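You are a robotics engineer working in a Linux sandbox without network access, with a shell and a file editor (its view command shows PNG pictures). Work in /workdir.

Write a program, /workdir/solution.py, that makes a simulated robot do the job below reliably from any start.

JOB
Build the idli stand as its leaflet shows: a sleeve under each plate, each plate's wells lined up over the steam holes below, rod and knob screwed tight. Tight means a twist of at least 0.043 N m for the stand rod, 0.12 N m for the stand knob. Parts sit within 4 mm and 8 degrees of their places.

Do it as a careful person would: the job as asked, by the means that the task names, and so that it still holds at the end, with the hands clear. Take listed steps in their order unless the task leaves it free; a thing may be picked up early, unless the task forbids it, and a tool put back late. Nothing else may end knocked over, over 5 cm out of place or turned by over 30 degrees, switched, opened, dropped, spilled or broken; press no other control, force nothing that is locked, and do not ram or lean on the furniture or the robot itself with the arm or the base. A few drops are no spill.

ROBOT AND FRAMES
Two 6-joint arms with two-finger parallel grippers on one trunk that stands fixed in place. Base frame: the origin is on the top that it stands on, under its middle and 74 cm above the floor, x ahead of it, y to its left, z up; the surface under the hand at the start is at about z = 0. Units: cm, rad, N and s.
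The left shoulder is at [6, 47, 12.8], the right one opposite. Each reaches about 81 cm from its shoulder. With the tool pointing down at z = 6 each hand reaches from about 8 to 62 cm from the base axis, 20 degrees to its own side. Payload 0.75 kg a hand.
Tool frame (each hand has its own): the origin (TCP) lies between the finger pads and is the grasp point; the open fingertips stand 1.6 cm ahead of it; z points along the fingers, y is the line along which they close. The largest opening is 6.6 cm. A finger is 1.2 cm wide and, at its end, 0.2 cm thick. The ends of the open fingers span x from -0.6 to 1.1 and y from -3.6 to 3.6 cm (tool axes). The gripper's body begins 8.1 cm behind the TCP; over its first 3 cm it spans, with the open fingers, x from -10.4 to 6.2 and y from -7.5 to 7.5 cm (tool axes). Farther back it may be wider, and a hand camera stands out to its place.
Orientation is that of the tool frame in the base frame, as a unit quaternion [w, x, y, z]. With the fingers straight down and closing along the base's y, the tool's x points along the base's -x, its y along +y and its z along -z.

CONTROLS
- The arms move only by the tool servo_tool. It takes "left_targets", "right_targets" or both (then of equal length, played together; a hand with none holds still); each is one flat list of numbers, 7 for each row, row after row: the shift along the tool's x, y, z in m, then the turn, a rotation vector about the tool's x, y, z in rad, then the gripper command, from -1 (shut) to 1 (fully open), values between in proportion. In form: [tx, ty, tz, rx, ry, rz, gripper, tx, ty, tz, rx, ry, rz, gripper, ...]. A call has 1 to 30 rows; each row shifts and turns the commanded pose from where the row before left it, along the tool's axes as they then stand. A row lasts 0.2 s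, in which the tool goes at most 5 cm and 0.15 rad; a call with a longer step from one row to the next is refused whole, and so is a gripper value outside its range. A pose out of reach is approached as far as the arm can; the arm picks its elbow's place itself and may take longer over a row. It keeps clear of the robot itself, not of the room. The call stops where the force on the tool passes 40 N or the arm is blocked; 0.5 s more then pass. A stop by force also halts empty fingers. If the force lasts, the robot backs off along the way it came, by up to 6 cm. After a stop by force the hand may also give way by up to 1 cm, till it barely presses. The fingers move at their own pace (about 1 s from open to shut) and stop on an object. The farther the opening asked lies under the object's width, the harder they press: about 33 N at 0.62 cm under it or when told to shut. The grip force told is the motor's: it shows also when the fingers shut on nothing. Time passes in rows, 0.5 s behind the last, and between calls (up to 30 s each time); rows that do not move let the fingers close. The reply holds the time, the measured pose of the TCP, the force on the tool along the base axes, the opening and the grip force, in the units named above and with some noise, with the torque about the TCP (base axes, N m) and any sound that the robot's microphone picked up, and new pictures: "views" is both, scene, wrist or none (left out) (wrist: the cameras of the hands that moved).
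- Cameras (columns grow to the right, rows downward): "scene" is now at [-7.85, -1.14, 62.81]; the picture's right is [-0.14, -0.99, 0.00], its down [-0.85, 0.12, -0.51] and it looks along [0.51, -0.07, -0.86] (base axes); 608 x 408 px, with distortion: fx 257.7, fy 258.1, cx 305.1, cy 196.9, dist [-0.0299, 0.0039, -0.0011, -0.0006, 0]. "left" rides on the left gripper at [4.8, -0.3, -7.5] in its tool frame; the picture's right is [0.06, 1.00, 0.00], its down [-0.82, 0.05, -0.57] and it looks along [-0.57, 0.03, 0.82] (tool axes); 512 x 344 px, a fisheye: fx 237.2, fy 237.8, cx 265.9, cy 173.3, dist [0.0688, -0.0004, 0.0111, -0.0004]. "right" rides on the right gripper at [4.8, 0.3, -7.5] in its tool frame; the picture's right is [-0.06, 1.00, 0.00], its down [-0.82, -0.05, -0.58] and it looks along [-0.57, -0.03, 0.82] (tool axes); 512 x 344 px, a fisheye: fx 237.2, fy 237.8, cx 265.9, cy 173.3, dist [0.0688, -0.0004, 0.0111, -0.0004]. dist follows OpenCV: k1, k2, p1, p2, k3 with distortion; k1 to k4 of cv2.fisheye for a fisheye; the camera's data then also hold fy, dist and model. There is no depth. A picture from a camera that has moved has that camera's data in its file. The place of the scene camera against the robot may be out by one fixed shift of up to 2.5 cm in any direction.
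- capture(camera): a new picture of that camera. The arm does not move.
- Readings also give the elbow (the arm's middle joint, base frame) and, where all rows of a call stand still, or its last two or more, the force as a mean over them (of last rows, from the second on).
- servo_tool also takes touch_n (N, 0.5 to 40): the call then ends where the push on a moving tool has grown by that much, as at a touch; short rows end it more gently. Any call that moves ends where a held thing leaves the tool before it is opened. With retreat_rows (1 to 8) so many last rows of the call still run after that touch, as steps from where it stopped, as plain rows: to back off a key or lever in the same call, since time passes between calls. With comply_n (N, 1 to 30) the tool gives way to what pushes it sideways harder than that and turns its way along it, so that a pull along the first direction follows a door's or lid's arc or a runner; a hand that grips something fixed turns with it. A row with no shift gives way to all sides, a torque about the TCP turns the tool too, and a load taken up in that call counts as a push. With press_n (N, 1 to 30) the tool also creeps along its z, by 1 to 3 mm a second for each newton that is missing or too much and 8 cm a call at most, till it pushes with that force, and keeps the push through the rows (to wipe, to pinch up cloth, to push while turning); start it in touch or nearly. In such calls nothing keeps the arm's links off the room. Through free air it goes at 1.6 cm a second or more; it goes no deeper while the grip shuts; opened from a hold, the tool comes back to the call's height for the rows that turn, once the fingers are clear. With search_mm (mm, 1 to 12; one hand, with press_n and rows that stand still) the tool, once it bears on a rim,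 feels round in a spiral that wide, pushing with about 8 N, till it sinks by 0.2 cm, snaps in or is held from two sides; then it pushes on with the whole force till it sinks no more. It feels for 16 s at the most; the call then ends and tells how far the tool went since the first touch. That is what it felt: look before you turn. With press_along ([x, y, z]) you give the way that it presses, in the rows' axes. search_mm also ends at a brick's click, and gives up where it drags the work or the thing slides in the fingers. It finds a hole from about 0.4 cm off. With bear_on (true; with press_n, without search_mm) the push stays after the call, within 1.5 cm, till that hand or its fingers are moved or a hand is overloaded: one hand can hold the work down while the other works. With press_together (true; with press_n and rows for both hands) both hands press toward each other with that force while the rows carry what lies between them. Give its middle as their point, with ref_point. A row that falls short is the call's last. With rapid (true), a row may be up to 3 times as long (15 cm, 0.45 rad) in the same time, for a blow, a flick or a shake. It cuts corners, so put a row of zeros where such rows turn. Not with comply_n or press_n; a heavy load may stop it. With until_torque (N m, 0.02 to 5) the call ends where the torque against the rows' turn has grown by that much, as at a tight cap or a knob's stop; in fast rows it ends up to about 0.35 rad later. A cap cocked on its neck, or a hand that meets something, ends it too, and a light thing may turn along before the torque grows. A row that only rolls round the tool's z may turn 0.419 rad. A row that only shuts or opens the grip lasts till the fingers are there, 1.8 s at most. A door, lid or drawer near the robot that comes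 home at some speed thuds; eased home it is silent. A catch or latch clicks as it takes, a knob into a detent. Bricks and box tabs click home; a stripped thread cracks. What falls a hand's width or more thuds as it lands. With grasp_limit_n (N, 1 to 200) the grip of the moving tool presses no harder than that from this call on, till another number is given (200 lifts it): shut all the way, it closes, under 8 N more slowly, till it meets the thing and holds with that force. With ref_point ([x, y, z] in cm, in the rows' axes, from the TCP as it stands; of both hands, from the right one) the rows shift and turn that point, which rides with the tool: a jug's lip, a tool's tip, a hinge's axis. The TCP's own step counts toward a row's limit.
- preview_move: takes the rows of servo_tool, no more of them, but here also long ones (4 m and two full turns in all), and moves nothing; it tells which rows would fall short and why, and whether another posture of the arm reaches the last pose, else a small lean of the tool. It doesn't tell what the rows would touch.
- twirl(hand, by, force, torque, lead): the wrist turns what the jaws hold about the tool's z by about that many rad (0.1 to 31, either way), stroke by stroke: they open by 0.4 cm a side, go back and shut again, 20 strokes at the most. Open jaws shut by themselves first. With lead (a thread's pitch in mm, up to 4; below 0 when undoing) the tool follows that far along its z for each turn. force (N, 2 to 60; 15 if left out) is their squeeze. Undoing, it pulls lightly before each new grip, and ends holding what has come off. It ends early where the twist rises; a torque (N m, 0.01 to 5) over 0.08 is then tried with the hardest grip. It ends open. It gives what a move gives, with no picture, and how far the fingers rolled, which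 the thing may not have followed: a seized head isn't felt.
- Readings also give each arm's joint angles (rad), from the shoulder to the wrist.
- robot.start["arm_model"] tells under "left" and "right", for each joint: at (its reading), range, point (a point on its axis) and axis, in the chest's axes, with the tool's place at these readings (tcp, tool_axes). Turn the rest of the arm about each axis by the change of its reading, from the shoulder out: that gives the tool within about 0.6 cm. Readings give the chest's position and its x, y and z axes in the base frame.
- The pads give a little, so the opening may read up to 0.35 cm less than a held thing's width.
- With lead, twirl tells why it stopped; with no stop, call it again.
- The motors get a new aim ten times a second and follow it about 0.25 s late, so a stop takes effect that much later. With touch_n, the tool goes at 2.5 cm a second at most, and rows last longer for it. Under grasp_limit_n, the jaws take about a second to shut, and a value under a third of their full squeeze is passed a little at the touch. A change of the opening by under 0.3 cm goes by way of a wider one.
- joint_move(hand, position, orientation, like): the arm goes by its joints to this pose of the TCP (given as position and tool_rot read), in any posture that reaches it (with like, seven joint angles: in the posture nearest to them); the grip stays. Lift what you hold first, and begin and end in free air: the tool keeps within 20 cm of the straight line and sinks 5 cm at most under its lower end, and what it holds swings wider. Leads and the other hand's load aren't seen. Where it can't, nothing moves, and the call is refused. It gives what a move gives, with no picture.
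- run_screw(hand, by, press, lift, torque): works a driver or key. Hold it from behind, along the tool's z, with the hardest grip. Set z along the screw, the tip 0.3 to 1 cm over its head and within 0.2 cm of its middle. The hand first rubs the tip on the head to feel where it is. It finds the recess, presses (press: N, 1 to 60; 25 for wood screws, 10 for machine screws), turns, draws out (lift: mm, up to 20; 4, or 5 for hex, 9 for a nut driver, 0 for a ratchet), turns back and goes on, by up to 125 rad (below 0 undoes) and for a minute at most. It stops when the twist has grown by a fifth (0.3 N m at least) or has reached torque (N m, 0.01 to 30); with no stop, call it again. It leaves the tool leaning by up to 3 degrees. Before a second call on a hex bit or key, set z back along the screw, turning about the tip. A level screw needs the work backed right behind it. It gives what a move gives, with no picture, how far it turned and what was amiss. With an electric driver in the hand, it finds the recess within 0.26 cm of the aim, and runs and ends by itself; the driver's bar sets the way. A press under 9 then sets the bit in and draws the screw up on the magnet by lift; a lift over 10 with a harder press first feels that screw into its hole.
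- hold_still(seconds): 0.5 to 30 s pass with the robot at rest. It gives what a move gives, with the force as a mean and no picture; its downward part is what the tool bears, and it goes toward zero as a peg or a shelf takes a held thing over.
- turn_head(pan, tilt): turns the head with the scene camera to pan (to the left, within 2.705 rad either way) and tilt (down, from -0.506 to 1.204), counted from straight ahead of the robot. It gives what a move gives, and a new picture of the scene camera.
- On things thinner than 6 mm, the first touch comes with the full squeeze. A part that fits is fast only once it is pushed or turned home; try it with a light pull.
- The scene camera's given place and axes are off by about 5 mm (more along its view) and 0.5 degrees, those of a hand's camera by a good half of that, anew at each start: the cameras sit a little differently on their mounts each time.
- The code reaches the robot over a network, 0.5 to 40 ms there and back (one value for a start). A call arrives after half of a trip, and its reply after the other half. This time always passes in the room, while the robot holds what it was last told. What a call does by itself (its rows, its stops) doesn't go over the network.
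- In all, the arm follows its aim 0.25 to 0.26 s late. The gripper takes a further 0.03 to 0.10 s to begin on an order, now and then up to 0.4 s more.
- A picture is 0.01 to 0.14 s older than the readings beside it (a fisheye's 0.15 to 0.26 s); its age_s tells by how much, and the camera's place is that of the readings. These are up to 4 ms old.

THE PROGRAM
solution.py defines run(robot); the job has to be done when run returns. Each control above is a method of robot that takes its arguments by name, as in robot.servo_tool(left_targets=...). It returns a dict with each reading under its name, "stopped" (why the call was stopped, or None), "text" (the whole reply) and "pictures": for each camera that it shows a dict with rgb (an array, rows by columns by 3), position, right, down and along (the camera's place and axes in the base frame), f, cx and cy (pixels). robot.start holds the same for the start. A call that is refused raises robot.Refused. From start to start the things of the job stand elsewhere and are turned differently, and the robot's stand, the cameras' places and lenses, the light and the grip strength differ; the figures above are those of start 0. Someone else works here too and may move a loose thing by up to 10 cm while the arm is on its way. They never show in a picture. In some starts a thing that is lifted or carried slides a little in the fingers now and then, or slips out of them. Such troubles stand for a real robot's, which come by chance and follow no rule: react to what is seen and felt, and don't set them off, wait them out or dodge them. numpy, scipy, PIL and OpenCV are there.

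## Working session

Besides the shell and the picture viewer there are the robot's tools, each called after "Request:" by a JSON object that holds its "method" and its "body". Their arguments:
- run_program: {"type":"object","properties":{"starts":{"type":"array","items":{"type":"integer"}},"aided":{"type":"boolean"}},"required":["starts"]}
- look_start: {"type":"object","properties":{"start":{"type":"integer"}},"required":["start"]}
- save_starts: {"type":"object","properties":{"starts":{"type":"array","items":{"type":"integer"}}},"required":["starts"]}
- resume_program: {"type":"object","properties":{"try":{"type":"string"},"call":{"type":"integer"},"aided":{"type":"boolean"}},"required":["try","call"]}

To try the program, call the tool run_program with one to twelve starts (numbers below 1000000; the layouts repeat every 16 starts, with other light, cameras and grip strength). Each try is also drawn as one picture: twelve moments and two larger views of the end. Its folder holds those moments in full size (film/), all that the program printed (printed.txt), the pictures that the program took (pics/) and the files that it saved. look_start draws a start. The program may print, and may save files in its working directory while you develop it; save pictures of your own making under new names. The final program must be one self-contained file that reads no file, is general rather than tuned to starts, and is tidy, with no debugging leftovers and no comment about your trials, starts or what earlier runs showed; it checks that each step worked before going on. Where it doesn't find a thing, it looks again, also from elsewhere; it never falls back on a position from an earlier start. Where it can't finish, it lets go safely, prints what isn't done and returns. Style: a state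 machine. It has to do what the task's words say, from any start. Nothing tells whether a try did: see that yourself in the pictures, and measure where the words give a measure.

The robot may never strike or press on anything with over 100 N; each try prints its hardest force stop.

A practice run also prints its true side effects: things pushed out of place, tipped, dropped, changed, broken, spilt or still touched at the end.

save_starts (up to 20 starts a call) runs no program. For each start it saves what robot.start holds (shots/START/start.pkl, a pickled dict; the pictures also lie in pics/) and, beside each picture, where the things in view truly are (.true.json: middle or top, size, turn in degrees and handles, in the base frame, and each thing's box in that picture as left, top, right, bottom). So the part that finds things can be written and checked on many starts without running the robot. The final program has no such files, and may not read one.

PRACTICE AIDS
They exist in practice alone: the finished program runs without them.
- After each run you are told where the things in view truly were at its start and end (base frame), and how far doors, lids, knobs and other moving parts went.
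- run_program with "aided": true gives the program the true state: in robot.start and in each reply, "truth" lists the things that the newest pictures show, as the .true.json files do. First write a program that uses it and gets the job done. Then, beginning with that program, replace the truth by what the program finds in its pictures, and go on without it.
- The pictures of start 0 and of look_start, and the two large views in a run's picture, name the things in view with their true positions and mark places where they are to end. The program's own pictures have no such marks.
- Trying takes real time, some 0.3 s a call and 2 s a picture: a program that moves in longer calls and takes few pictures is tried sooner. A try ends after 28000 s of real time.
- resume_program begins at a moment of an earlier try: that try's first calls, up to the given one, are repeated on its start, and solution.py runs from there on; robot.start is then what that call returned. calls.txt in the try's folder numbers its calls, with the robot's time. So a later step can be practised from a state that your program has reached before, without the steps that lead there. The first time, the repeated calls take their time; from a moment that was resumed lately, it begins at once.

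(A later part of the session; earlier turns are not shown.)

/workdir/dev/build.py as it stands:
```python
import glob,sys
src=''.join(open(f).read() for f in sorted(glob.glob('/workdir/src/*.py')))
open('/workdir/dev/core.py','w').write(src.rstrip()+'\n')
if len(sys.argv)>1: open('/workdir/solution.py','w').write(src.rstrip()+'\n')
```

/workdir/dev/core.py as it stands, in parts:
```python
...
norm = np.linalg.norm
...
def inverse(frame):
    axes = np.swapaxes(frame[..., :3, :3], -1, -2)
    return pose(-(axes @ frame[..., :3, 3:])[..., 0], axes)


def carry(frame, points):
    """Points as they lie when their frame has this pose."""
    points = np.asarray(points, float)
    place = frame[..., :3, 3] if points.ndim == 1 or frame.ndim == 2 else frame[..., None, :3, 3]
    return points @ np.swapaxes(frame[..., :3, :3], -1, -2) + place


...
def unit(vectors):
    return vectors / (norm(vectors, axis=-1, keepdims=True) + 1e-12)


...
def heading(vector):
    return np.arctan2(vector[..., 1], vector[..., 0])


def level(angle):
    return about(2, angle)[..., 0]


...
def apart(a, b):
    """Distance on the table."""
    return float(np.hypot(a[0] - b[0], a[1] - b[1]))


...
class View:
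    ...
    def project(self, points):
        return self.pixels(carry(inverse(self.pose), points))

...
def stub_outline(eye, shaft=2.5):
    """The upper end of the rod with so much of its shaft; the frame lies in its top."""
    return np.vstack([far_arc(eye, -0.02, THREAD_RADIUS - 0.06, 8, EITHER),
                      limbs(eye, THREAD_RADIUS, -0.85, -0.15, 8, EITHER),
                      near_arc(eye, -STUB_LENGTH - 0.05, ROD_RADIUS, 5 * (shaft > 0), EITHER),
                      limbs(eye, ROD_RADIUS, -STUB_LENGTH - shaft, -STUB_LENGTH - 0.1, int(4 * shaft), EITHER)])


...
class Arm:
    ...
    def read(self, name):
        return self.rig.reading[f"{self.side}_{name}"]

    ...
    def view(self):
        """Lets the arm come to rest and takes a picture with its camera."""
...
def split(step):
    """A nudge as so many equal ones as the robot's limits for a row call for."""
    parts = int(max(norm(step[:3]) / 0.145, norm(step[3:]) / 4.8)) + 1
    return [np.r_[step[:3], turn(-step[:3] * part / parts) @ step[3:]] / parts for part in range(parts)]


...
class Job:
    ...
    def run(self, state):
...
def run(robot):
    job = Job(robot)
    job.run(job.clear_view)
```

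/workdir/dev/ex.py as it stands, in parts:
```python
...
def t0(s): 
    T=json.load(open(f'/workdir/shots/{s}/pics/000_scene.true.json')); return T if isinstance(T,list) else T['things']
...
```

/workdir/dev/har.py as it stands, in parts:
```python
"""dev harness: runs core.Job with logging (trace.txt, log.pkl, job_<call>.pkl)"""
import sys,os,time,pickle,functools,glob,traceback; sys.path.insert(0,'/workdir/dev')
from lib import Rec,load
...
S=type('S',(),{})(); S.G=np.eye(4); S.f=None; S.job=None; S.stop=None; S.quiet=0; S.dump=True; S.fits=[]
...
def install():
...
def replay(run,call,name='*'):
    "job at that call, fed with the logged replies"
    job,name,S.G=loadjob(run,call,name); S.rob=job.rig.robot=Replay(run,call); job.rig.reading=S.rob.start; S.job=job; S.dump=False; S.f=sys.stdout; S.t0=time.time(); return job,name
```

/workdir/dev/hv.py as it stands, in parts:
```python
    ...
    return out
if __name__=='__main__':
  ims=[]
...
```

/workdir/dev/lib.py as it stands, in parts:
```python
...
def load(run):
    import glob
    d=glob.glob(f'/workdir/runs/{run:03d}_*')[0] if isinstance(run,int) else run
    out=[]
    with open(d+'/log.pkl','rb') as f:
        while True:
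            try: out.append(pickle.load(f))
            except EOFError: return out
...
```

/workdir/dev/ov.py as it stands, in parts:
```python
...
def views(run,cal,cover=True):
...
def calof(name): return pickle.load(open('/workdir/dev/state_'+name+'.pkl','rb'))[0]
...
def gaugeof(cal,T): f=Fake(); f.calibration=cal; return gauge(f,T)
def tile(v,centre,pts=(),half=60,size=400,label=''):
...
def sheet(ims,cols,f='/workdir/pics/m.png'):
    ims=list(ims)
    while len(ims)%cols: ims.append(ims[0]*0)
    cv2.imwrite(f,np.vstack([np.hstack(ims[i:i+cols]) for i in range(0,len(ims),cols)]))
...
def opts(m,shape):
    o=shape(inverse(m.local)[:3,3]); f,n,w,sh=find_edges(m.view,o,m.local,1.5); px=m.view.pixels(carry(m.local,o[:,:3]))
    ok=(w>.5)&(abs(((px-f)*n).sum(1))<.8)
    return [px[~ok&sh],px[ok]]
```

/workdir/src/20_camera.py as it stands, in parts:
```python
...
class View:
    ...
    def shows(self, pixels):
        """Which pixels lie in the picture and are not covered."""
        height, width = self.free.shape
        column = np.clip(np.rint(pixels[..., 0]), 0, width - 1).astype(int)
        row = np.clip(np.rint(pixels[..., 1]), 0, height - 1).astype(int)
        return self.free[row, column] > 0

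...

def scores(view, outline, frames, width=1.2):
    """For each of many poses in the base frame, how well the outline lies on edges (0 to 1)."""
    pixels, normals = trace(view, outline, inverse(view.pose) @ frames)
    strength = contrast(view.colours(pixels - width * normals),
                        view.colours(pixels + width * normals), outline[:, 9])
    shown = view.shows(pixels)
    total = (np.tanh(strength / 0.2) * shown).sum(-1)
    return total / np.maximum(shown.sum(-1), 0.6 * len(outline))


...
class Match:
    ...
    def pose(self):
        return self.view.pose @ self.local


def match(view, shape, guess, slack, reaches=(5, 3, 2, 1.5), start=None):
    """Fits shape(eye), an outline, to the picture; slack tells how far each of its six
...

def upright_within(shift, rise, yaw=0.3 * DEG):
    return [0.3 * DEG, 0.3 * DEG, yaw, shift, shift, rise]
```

Request:
{"method": "resume_program", "body": {"try": "027_start0", "call": 67, "aided": true}}

```text
start 0: the program ran to its end; ended at 399 s after 158 calls; force stops 0; side effects: idli sleeve1 is still touched; idli sleeve1 does not stay where it was left; picture: runs/028_start0/film.png
truly, at the start (base frame, cm): idli stand foot middle [29.8, 6.6, 0.9], turned -90.0 degrees; spacer sleeve middle [30.9, -3.2, 1.4], turned -56.0 degrees; idli plate middle [29.2, 21.0, 1.2], turned -90.0 degrees; spacer sleeve middle [17.9, 7.9, 1.4], turned -7.0 degrees; idli plate middle [28.7, -20.2, 1.2], turned -68.0 degrees; spacer sleeve middle [41.0, 28.7, 1.4], turned -178.0 degrees; idli plate middle [25.3, 39.4, 1.2], turned -17.0 degrees; spacer sleeve middle [13.3, -8.1, 1.4], turned -135.0 degrees; idli plate middle [26.3, -43.8, 1.2], turned 135.0 degrees; spacer sleeve middle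 [47.9, -7.0, 1.4], turned 36.0 degrees; idli plate middle [50.0, 39.5, 1.2], turned -3.0 degrees; spacer sleeve middle [13.7, 6.1, 1.4], turned -176.0 degrees; idli plate middle [48.3, -31.2, 1.2], turned 93.0 degrees; stand rod middle [46.0, 14.4, 11.6], turned -91.0 degrees; stand knob middle [13.5, -19.7, 1.6], turned 64.0 degrees; sleeve holder middle [46.1, 7.3, 2.0], turned -91.0 degrees
truly, at the end (base frame, cm): idli stand foot middle [30.0, 6.5, 0.9], turned -81.0 degrees; spacer sleeve middle [26.3, 9.9, 24.8], turned -98.0 degrees; idli plate middle [29.2, 21.0, 1.2], turned -90.0 degrees; spacer sleeve middle [17.9, 7.9, 1.4], turned -7.0 degrees; idli plate middle [28.7, -20.2, 1.2], turned -68.0 degrees; spacer sleeve middle [41.0, 28.7, 1.4], turned -178.0 degrees; idli plate middle [25.3, 39.4, 1.2], turned -17.0 degrees; spacer sleeve middle [13.3, -8.1, 1.4], turned -135.0 degrees; idli plate middle [26.3, -43.8, 1.2], turned 135.0 degrees; spacer sleeve middle [47.9, -7.0, 1.4], turned 36.0 degrees; idli plate middle [50.0, 39.5, 1.2], turned -3.0 degrees; spacer sleeve middle [13.7, 6.1, 1.4], turned -176.0 degrees; idli plate middle [48.3, -31.2, 1.2], turned 93.0 degrees; stand rod middle [30.0, 6.5, 11.2], turned -96.0 degrees; stand knob middle [13.5, -19.7, 1.6], turned 64.0 degrees; sleeve holder middle [46.0, 7.2, 2.0], turned -91.0 degrees
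screw_rod: two views of the top of the rod disagree
screw_rod: the top of the rod is not where it was
aim: two views of the top of the rod disagree
stopped
calls 225 real 662 stack 1 troubles 3
```

```bash
cd /workdir && cut -c1-190 runs/028_start0/trace.txt | grep -v "slide" ; cat > dev/fits.py <<'E'
"fits.py RUN CALL STATE who [first] : replay and draw the fits"
import sys; sys.path.insert(0,'/workdir/dev')
from har import *
from ov import tile,sheet,opts
def collect(run,call,name='*'):
    job,name=replay(run,call,name); S.f=None
    try: job.run(getattr(job,name))
    except (Stop,AssertionError) as e: print('end',S.rob.n,repr(e))
    return S.fits
if __name__=='__main__':
    install(); F=collect(int(sys.argv[1]),int(sys.argv[2]),sys.argv[3]); ims=[]
    for n,who,r,shape in F:
        if who in sys.argv[4].split(','):
            o=shape(inverse(r.local)[:3,3]); P=carry(r.pose,o[:,:3]); px=r.view.project(P); half=max(30,.62*np.ptp(px,axis=0).max())
            ims.append(tile(r.view,(P.max(0)+P.min(0))/2,opts(r,shape),half,270,f'{n} {who} {r.quality:.2f}'))
    k=int(sys.argv[5]) if len(sys.argv)>5 else 0; print(len(ims)); sheet(ims[k:k+18],6)
E
OMP_NUM_THREADS=1 python3 dev/fits.py 28 67 hold_foot pinpoint,look,inspect
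```

```text
  67 == hold_foot n=1 left t=121 real=0
  69     seek inspect q0.81 s0.94 d[-0.15  0.15 -0.06] r[0.  0.1 0. ]
  69     inspect foot [29.44  6.7   0.51] | true [29.7, 6.6, 0.9] err [ 0.06  0.19 -0.39] yaw -90.0 tilt 0
  71     seek inspect q0.76 s0.79 d[0.01 0.01 0.02] r[ 0.  -0.1  0. ]
  71     inspect foot [29.45  6.71  0.53] | true [29.7, 6.6, 0.9] err [ 0.07  0.2  -0.37] yaw -90.0 tilt 0
  74 == screw_rod n=1 left t=131 real=18
  76     seek pinpoint q0.51 s1.00 d[ 0.12 -0.17  0.05] r[-0.  0. -0.]
  79     seek pinpoint q0.94 s1.00 d[0.01 0.03 0.05] r[0. 0. 0.]
  79     intersect [29.56  6.55 22.36] miss 0.00 moved [ 0.11 -0.16  0.06] | true [29.8, 6.7, 11.8] err [ 0.08 -0.06  0.01] yaw -106.0 tilt 0
  88     roll 5.4 {} False q6 2.69 M [-0.02, -0.06, 0.03] F [0.2, 0.8, 0.3] [29.4   6.55 19.63] 0.7
  92     roll 5.4 {} False q6 2.69 M [0.05, 0.09, -0.01] F [0.2, 0.3, -0.3] [29.32  6.46 19.39] 0.7
  96     roll 5.4 {} False q6 2.69 M [-0.03, 0.06, 0.0] F [0.2, 0.0, 0.0] [29.41  6.5  19.19] 0.69
 100     roll 5.4 {} False q6 2.70 M [-0.03, -0.03, 0.03] F [-0.2, -0.1, -0.6] [29.39  6.48 18.96] 0.69
 104     roll 5.4 {} False q6 2.69 M [0.1, 0.14, 0.0] F [2.0, -3.2, 4.5] [29.46  6.48 18.89] 0.69
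 108     roll 5.4 {} False q6 2.70 M [0.07, 0.09, 0.0] F [0.0, -0.7, 0.6] [29.41  6.5  18.73] 0.7
 113     roll 5.4 {'rate': 0.1, 'until_torque': 0.06} False q6 2.70 M [0.05, 0.01, 0.04] F [0.4, -1.1, 0.5] [29.43  6.51 18.65] 0.69
 117     roll 5.4 {'rate': 0.1, 'until_torque': 0.06} True q6 -2.19 M [-0.13, -0.11, -0.02] F [0.6, 2.4, 0.0] [29.4   6.51 18.66] 0.69
 121     roll 1.0 {'rate': 0.1} False q6 -1.71 M [-0.02, -0.06, 0.02] F [0.9, -0.7, -0.2] [29.4   6.48 18.67] 0.69
 123     roll 1.7 {} False q6 -0.01 M [0.04, 0.06, 0.01] F [2.1, -2.1, 0.7] [29.45  6.5  18.67] 3.49
 126     let go
 128     seek pinpoint q0.46 s1.00 d[-0.02 -0.1   0.04] r[0. 0. 0.]
 130     seek pinpoint q0.71 s1.00 d[ 0.18  0.41 -0.09] r[ 0. -0.  0.]
 130     intersect [29.68  6.77 21.82] miss 0.18 moved [0.12 0.23 0.12] | true [29.9, 7.1, 11.2] err [ 0.1  -0.23  0.07] yaw -107.0 tilt 0
 130 TROUBLE two views of the top of the rod disagree
 130 == recover n=1 left t=238 real=297
 130 == survey n=1 left t=238 real=297
 133   loose ppppppsskssss foot [29.56  6.55] | true [29.9, 7.1, 0.9] err [-0.02 -0.46 -0.01] yaw -92.0 tilt 0
 133 == choose n=1 left t=244 real=309
 133 == hold_foot n=1 left t=244 real=309
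 135     seek inspect q0.81 s0.89 d[ 0.07  0.63 -0.05] r[0.1 0.1 0. ]
 135     inspect foot [29.63  7.17  0.52] | true [29.9, 7.1, 0.9] err [ 0.05  0.17 -0.38] yaw -92.0 tilt 0
 137     seek inspect q0.73 s0.76 d[ 0.02  0.02 -0.03] r[ 0. -0.  0.]
 137     inspect foot [29.65  7.19  0.49] | true [29.9, 7.1, 0.9] err [ 0.07  0.19 -0.41] yaw -92.0 tilt 0
 142 == screw_rod n=1 left t=258 real=334
 144     seek pinpoint q0.00 s0.00 d[ 0. -0. -0.] r[0. 0. 0.]
 144 TROUBLE the top of the rod is not where it was
 144 == recover n=1 left t=261 real=344
 146 == survey n=1 left t=264 real=349
 149   loose ppppppsksssss foot [29.65  7.19] | true [30.2, 7.2, 0.9] err [-0.23  0.09 -0.01] yaw -91.0 tilt 0
 149 == choose n=1 left t=270 real=361
 149 == hold_foot n=1 left t=270 real=361
 151     seek inspect q0.67 s0.83 d[0.29 0.03 0.03] r[-0.   0.1 -0. ]
 151     inspect foot [29.93  7.22  0.6 ] | true [30.2, 7.2, 0.9] err [ 0.05  0.11 -0.3 ] yaw -91.0 tilt 0
 153     seek inspect q0.60 s0.70 d[-0.01  0.01 -0.04] r[-0.   0.1  0. ]
 153     inspect foot [29.93  7.23  0.56] | true [30.2, 7.2, 0.9] err [ 0.05  0.13 -0.34] yaw -91.0 tilt 0
 156 == screw_rod n=1 left t=281 real=379
 158     seek pinpoint q0.85 s0.84 d[-0.07 -0.75  0.24] r[-0.  0. -0.]
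 161     seek pinpoint q0.89 s1.00 d[-0.04 -0.22 -0.07] r[0.1 0.  0. ]
 161     intersect [29.91  6.28 21.77] miss 0.01 moved [-0.02 -0.95  0.07] | true [30.1, 6.4, 11.2] err [ 0.12 -0.02  0.02] yaw -96.0 tilt 0
 170     roll 5.4 {} False q6 2.69 M [0.12, 0.07, 0.06] F [2.9, -3.9, 2.7] [29.82  6.32 19.7 ] 0.69
 174     roll 5.4 {} False q6 2.69 M [0.02, 0.01, 0.04] F [0.0, -1.7, -0.7] [29.82  6.32 19.77] 0.69
 178     roll 5.4 {} False q6 2.69 M [0.05, -0.04, 0.05] F [1.8, -2.6, -0.1] [29.81  6.33 19.72] 0.69
 182     roll 5.4 {} False q6 2.69 M [0.05, 0.05, 0.06] F [0.7, 0.2, 1.8] [29.8   6.31 19.73] 0.69
 186     roll 5.4 {} False q6 2.69 M [-0.01, -0.01, 0.05] F [1.8, -1.6, 1.0] [29.82  6.34 19.56] 0.69
 190     roll 5.4 {} False q6 2.69 M [0.09, 0.04, 0.05] F [-0.1, -1.4, 2.8] [29.83  6.3  19.51] 0.69
 194     roll 5.4 {'rate': 0.1, 'until_torque': 0.06} True q6 -2.68 M [-0.1, 0.02, -0.01] F [-0.3, 0.0, 0.0] [29.8   6.37 19.32] 0.67
 198     roll 1.0 {'rate': 0.1} False q6 -1.71 M [0.03, 0.02, 0.09] F [-0.8, 0.9, 0.1] [29.84  6.49 19.32] 0.69
 200     roll 1.7 {} False q6 -0.00 M [0.0, -0.01, 0.0] F [0.3, 0.6, -0.5] [29.79  6.47 19.35] 3.49
 203     let go
 205     seek pinpoint q0.88 s1.00 d[-0.    0.07 -0.07] r[ 0. -0.  0.]
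 208     seek pinpoint q0.88 s1.00 d[-0.16 -0.08  0.12] r[ 0. -0. -0.]
 208     intersect [29.74  6.35 21.8 ] miss 0.02 moved [-0.17  0.07  0.1 ] | true [30.0, 6.5, 11.2] err [ 0.05 -0.05  0.05] yaw -96.0 tilt 0
 208 == survey n=1 left t=371 real=604
 211   loose ppppppsskssss foot [29.74  6.35] | true [30.0, 6.5, 0.9] err [ 0.05 -0.05 -0.01] yaw -81.0 tilt 0
 211 == choose n=1 left t=377 real=617
 211 == plan n=1 left t=377 real=617
 211    right sleeve [30.63 -3.33  1.41] az105 t35
 211 == pick n=1 right t=377 real=618
 213     inspect sleeve [30.7  -3.16  1.34] | true [30.9, -3.2, 1.4] err [ 0.06  0.13 -0.06] yaw -56.0 tilt 0
 215     inspect sleeve [30.69 -3.11  1.27] | true [30.9, -3.2, 1.4] err [ 0.05  0.18 -0.13] yaw -56.0 tilt 0
 220     seek look q0.72 s0.66 d[-0.2  -0.02 -0.02] r[ 0.1 -1.  -0.1]
 220     held sleeve [30.87 -2.94  8.43] tilt 0.9 yaw 29.6 w 1.93 | true [31.1, -3.2, 8.6] err [ 0.03  0.35 -0.17] yaw -53.0 tilt 0
 220 == choose n=1 right t=393 real=645
 220 == aim n=1 right t=393 real=645
 220     seat az60 t34 fall 8.0
 222     seek look q0.84 s0.64 d[ 0.03  0.01 -0.02] r[ 0.1 -0.2 -0.1]
 222     held sleeve [35.99  4.03 24.73] tilt 0.8 yaw -15.7 w 1.93 | true [36.2, 3.8, 24.9] err [ 0.09  0.29 -0.17] yaw -98.0 tilt 1
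 222     seek pinpoint q0.43 s0.98 d[ 0.07 -0.78 -0.31] r[-0.  0. -0.]
 225     seek look q0.59 s0.66 d[ 0.01 -0.01 -0.02] r[-0.   0.4  0. ]
 225     held sleeve [26.07 10.02 24.66] tilt 0.7 yaw -15.5 w 1.93 | true [26.3, 9.9, 24.8] err [ 0.11  0.23 -0.14] yaw -98.0 tilt 1
 225     seek pinpoint q0.57 s1.00 d[-0.25  0.9  -0.06] r[ 0.1  0.  -0. ]
 225     intersect [29.75  6.42 20.93] miss 0.23 moved [ 0.02  0.07 -0.77] | true [30.0, 6.5, 11.2] err [ 0.07  0.01 -0.82] yaw -96.0 tilt 0
 225 TROUBLE two views of the top of the rod disagree
 225 == recover n=1 right t=399 real=662
screw_rod: two views of the top of the rod disagree
screw_rod: the top of the rod is not where it was
aim: two views of the top of the rod disagree
end 226 Stop()
20
```

View /workdir/pics/m.png

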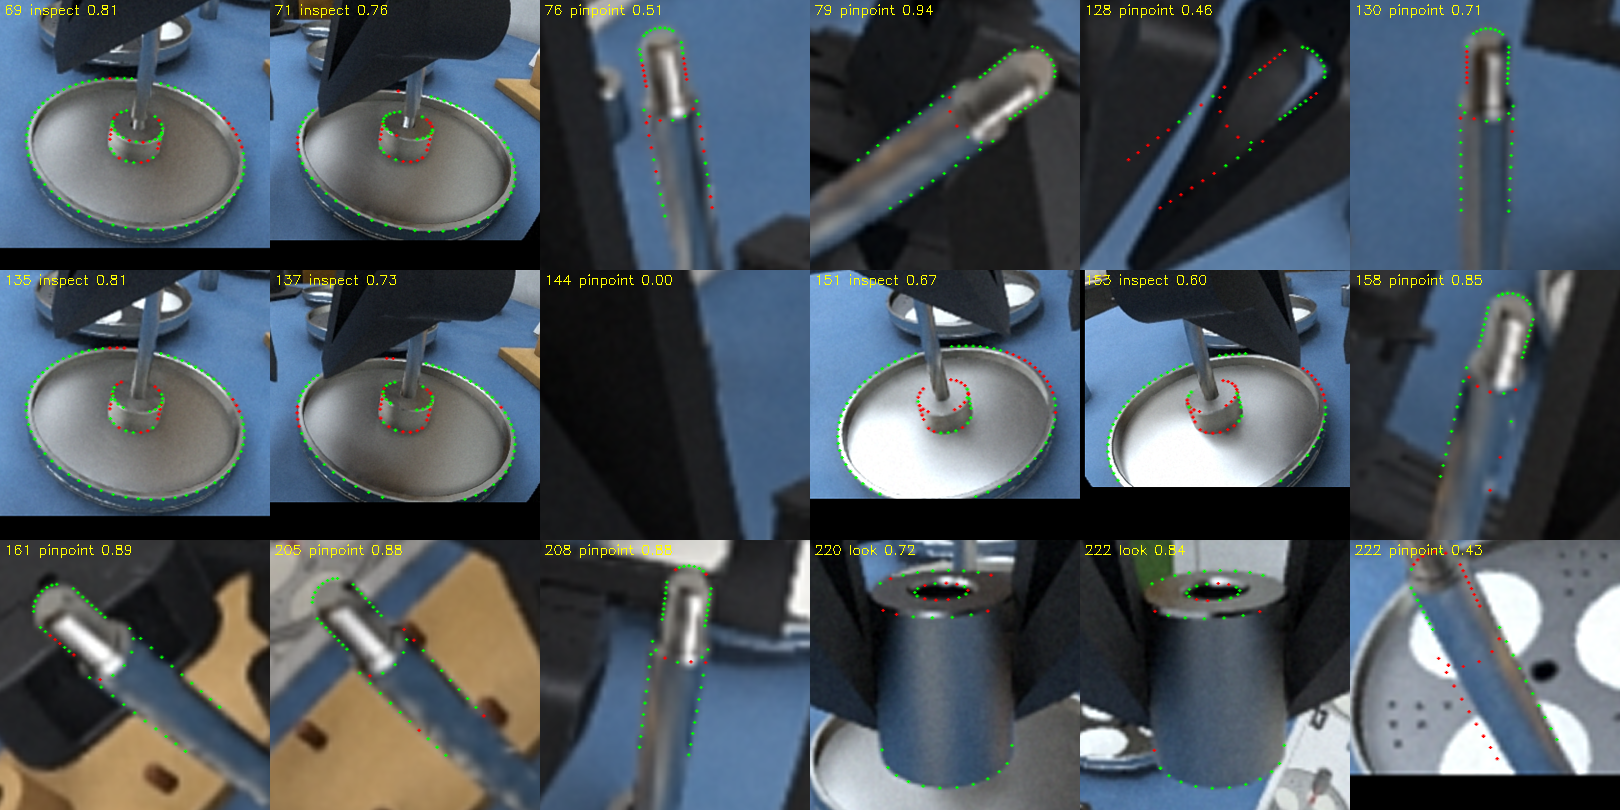

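```bash
cd /workdir && sed -n '/^ 149 == hold/,/^ 158/p' runs/028_start0/trace.txt | cut -c1-150; cat > dev/stubset.py <<'E'
"collects hand views that show the rod top, with the true top in the calibrated frame -> stubs.pkl"
import sys; sys.path.insert(0,'/workdir/dev')
from har import *
from ov import views,calof,gaugeof,t0,toldq
def from_run(d,cal,G,tag):
    out=[]; off=int(open(f'/workdir/runs/{d}/offset').read()) if os.path.exists(f'/workdir/runs/{d}/offset') else 0
    for i,v,T,last in views(d,cal):
        rod=[t for t in T or [] if t['name']=='stand rod']
        if not rod or rod[0]['tilt']>1: continue
        c=carry(G,rod[0]['centre']); top=c+10.55*Z
        if not 21.5<top[2]<22.5: continue
        high=max([0]+[t['foot_top_z'][1] for t in T if t['name'] in('spacer sleeve','idli plate','stand knob') and apart(carry(G,t['centre']),c)<.5])
        px=v.project(top+np.array([[0,0,.5],[0,0,-1.5]])); dist=norm(v.eye-top)
        if dist<27 and v.shows(px).all() and high<21.5 and carry(inverse(v.pose),top)[2]>0: out.append((f'{tag}.{i+off}',v,top,high))
    return out
def job_of(d):
    f=sorted(glob.glob(f'/workdir/runs/{d}/job_*'))[-1]; j,n,G=pickle.load(open(f,'rb')); return j.rig.calibration,G
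if __name__=='__main__':
    D=[]; cal=calof('rod3'); G=gaugeof(cal,t0(0))
    for r in (9,18,22,23,24): D+=from_run(f'{r:03d}_start0',cal,G,r)
    for r in (27,28): D+=from_run(f'{r:03d}_start0',*job_of(f'{r:03d}_start0'),r)
    pickle.dump(D,open('/tmp/stubs.pkl','wb')); print(len(D),[d[0] for d in D])
E
OMP_NUM_THREADS=1 python3 dev/stubset.py
python3 - <<'E'
p='/workdir/src/20_camera.py'; s=open(p).read()
s=s.replace('''def scores(view, outline, frames, width=1.2):''','''def scores(view, outline, frames, width=1.2, full=0.2):''').replace("np.tanh(strength / 0.2)","np.tanh(strength / full)")
s=s.replace('''def upright_within(''','''def seek_thin(view, shape, guess, aside, rise):
    """Matches an end of the rod.  Its highlights look like edges, so the search goes in fine
    steps and asks for calm just outside the outline."""
    eye = carry(inverse(guess), view.eye)
    outline, pixel = shape(eye), norm(eye) / view.focal[0]
    wider = outline.copy()
    wider[:, :3] += 3 * pixel * outline[:, 6:9]
    u, w = np.meshgrid(np.arange(-aside, aside, 0.5 * pixel), np.arange(-rise, rise, pixel))
    frames = guess @ pose(u.reshape(-1, 1) * level(heading(eye) + np.pi / 2) + w.reshape(-1, 1) * Z)
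    marks = scores(view, outline, frames, 0.8, 0.1) - 0.6 * scores(view, wider, frames, 0.8, 0.1)
    best = frames[np.argmax(marks - 0.04 * ((u / aside) ** 2 + (w / rise) ** 2).ravel())]
    return match(view, shape, best, upright_within(0.15, 0.15), (1.3, 1.3))


def upright_within(''')
open(p,'w').write(s)
E
cat > dev/tstub.py <<'E'
import sys; sys.path.insert(0,'/workdir/dev')
from har import *
from ov import tile,sheet,opts
D=pickle.load(open('/tmp/stubs.pkl','rb')); rng=np.random.default_rng(0); ims=[]; bad=0; t=time.time()
for tag,v,top,high in D:
    shaft=np.clip(20.5-high-.4,0,float(sys.argv[1])); shape=lambda e:stub_outline(e,shaft); R=[]
    for k in range(3):
        g=top+rng.uniform(-1,1,3)*[.45,.45,.2]; f=seek_thin(v,shape,pose(g),1.1,.5); R.append(f)
    ray=unit(top-v.eye); ax=unit(np.cross(ray,Z)); up=np.cross(ax,ray); E=np.array([[(f.pose[:3,3]-top)@a for a in(ax,up)] for f in R])
    flag=np.ptp(E,axis=0).max()>.06 or abs(E).max()>.3; bad+=flag; f=R[np.argmax(abs(E).sum(1))]
    if flag or len(sys.argv)>2: ims.append(tile(v,top-.8*Z,opts(f,shape),2.2*237/norm(v.eye-top),200,f'{tag} {f.quality:.2f} {np.ptp(E,axis=0).max():.2f}'))
print(bad,'of',len(D),'%.2f s'%((time.time()-t)/3/len(D))); k=int(sys.argv[2]) if len(sys.argv)>2 else 0
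if ims: sheet(ims[k:k+40],8)
E
python3 dev/build.py; OMP_NUM_THREADS=1 python3 dev/tstub.py 5 0
```

```text
 149 == hold_foot n=1 left t=270 real=361
 151     seek inspect q0.67 s0.83 d[0.29 0.03 0.03] r[-0.   0.1 -0. ]
 151     inspect foot [29.93  7.22  0.6 ] | true [30.2, 7.2, 0.9] err [ 0.05  0.11 -0.3 ] yaw -91.0 tilt 0
 152     slide r z 5.4 miss [0.02 0.26 0.21] [ 0.1 -0.2  0.2] F [-3.2, -2.6, 0.6]
 153     seek inspect q0.60 s0.70 d[-0.01  0.01 -0.04] r[-0.   0.1  0. ]
 153     inspect foot [29.93  7.23  0.56] | true [30.2, 7.2, 0.9] err [ 0.05  0.13 -0.34] yaw -91.0 tilt 0
 154     slide r z 3.5 miss [-0.02 -0.01 -0.21] [-0.2  0.4  0.2] F [0.2, 0.1, 1.3]
 155     slide r z 2.3 miss [-0.06  0.16 -0.04] [0.  0.3 0. ] F [-0.2, -1.0, 3.2]
 156 == screw_rod n=1 left t=281 real=379
 158     seek pinpoint q0.85 s0.84 d[-0.07 -0.75  0.24] r[-0.  0. -0.]
18 ['18.10', '18.12', '18.15', '22.27', '24.5', '24.11', '24.14', '27.35', '27.38', '28.76', '28.79', '28.130', '28.158', '28.161', '28.205', '28.208', '28.222', '28.225']
10 of 18 0.09 s
```

View /workdir/pics/m.png

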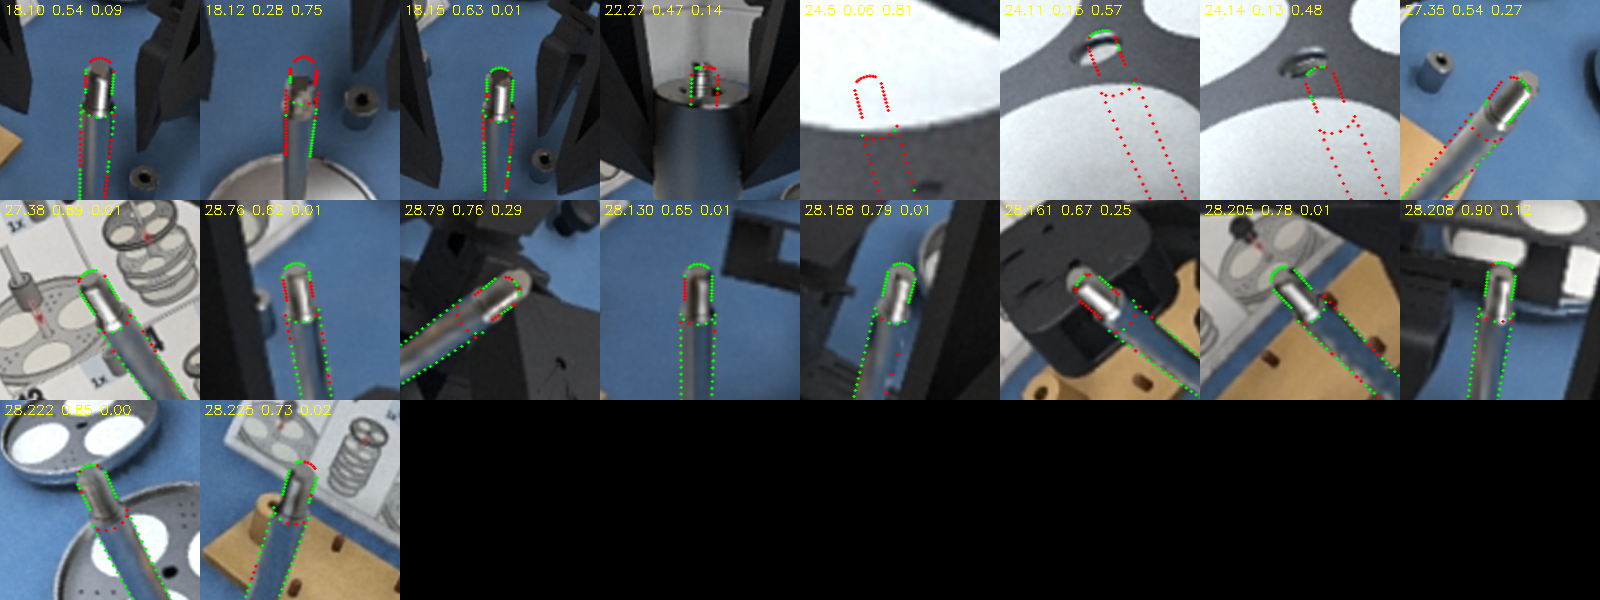

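```bash
cd /workdir && ls && wc -l src/*.py
```

```text
dev
pics
runs
shots
solution.py
src
start0
  123 src/10_geometry.py
  267 src/20_camera.py
   83 src/30_model.py
  121 src/40_parts.py
   65 src/42_things.py
  164 src/45_finding.py
   82 src/50_calibration.py
  140 src/55_room.py
  162 src/60_arm.py
  148 src/65_plans.py
  100 src/70_bench.py
  148 src/75_skills.py
  329 src/80_job.py
 1932 total
```

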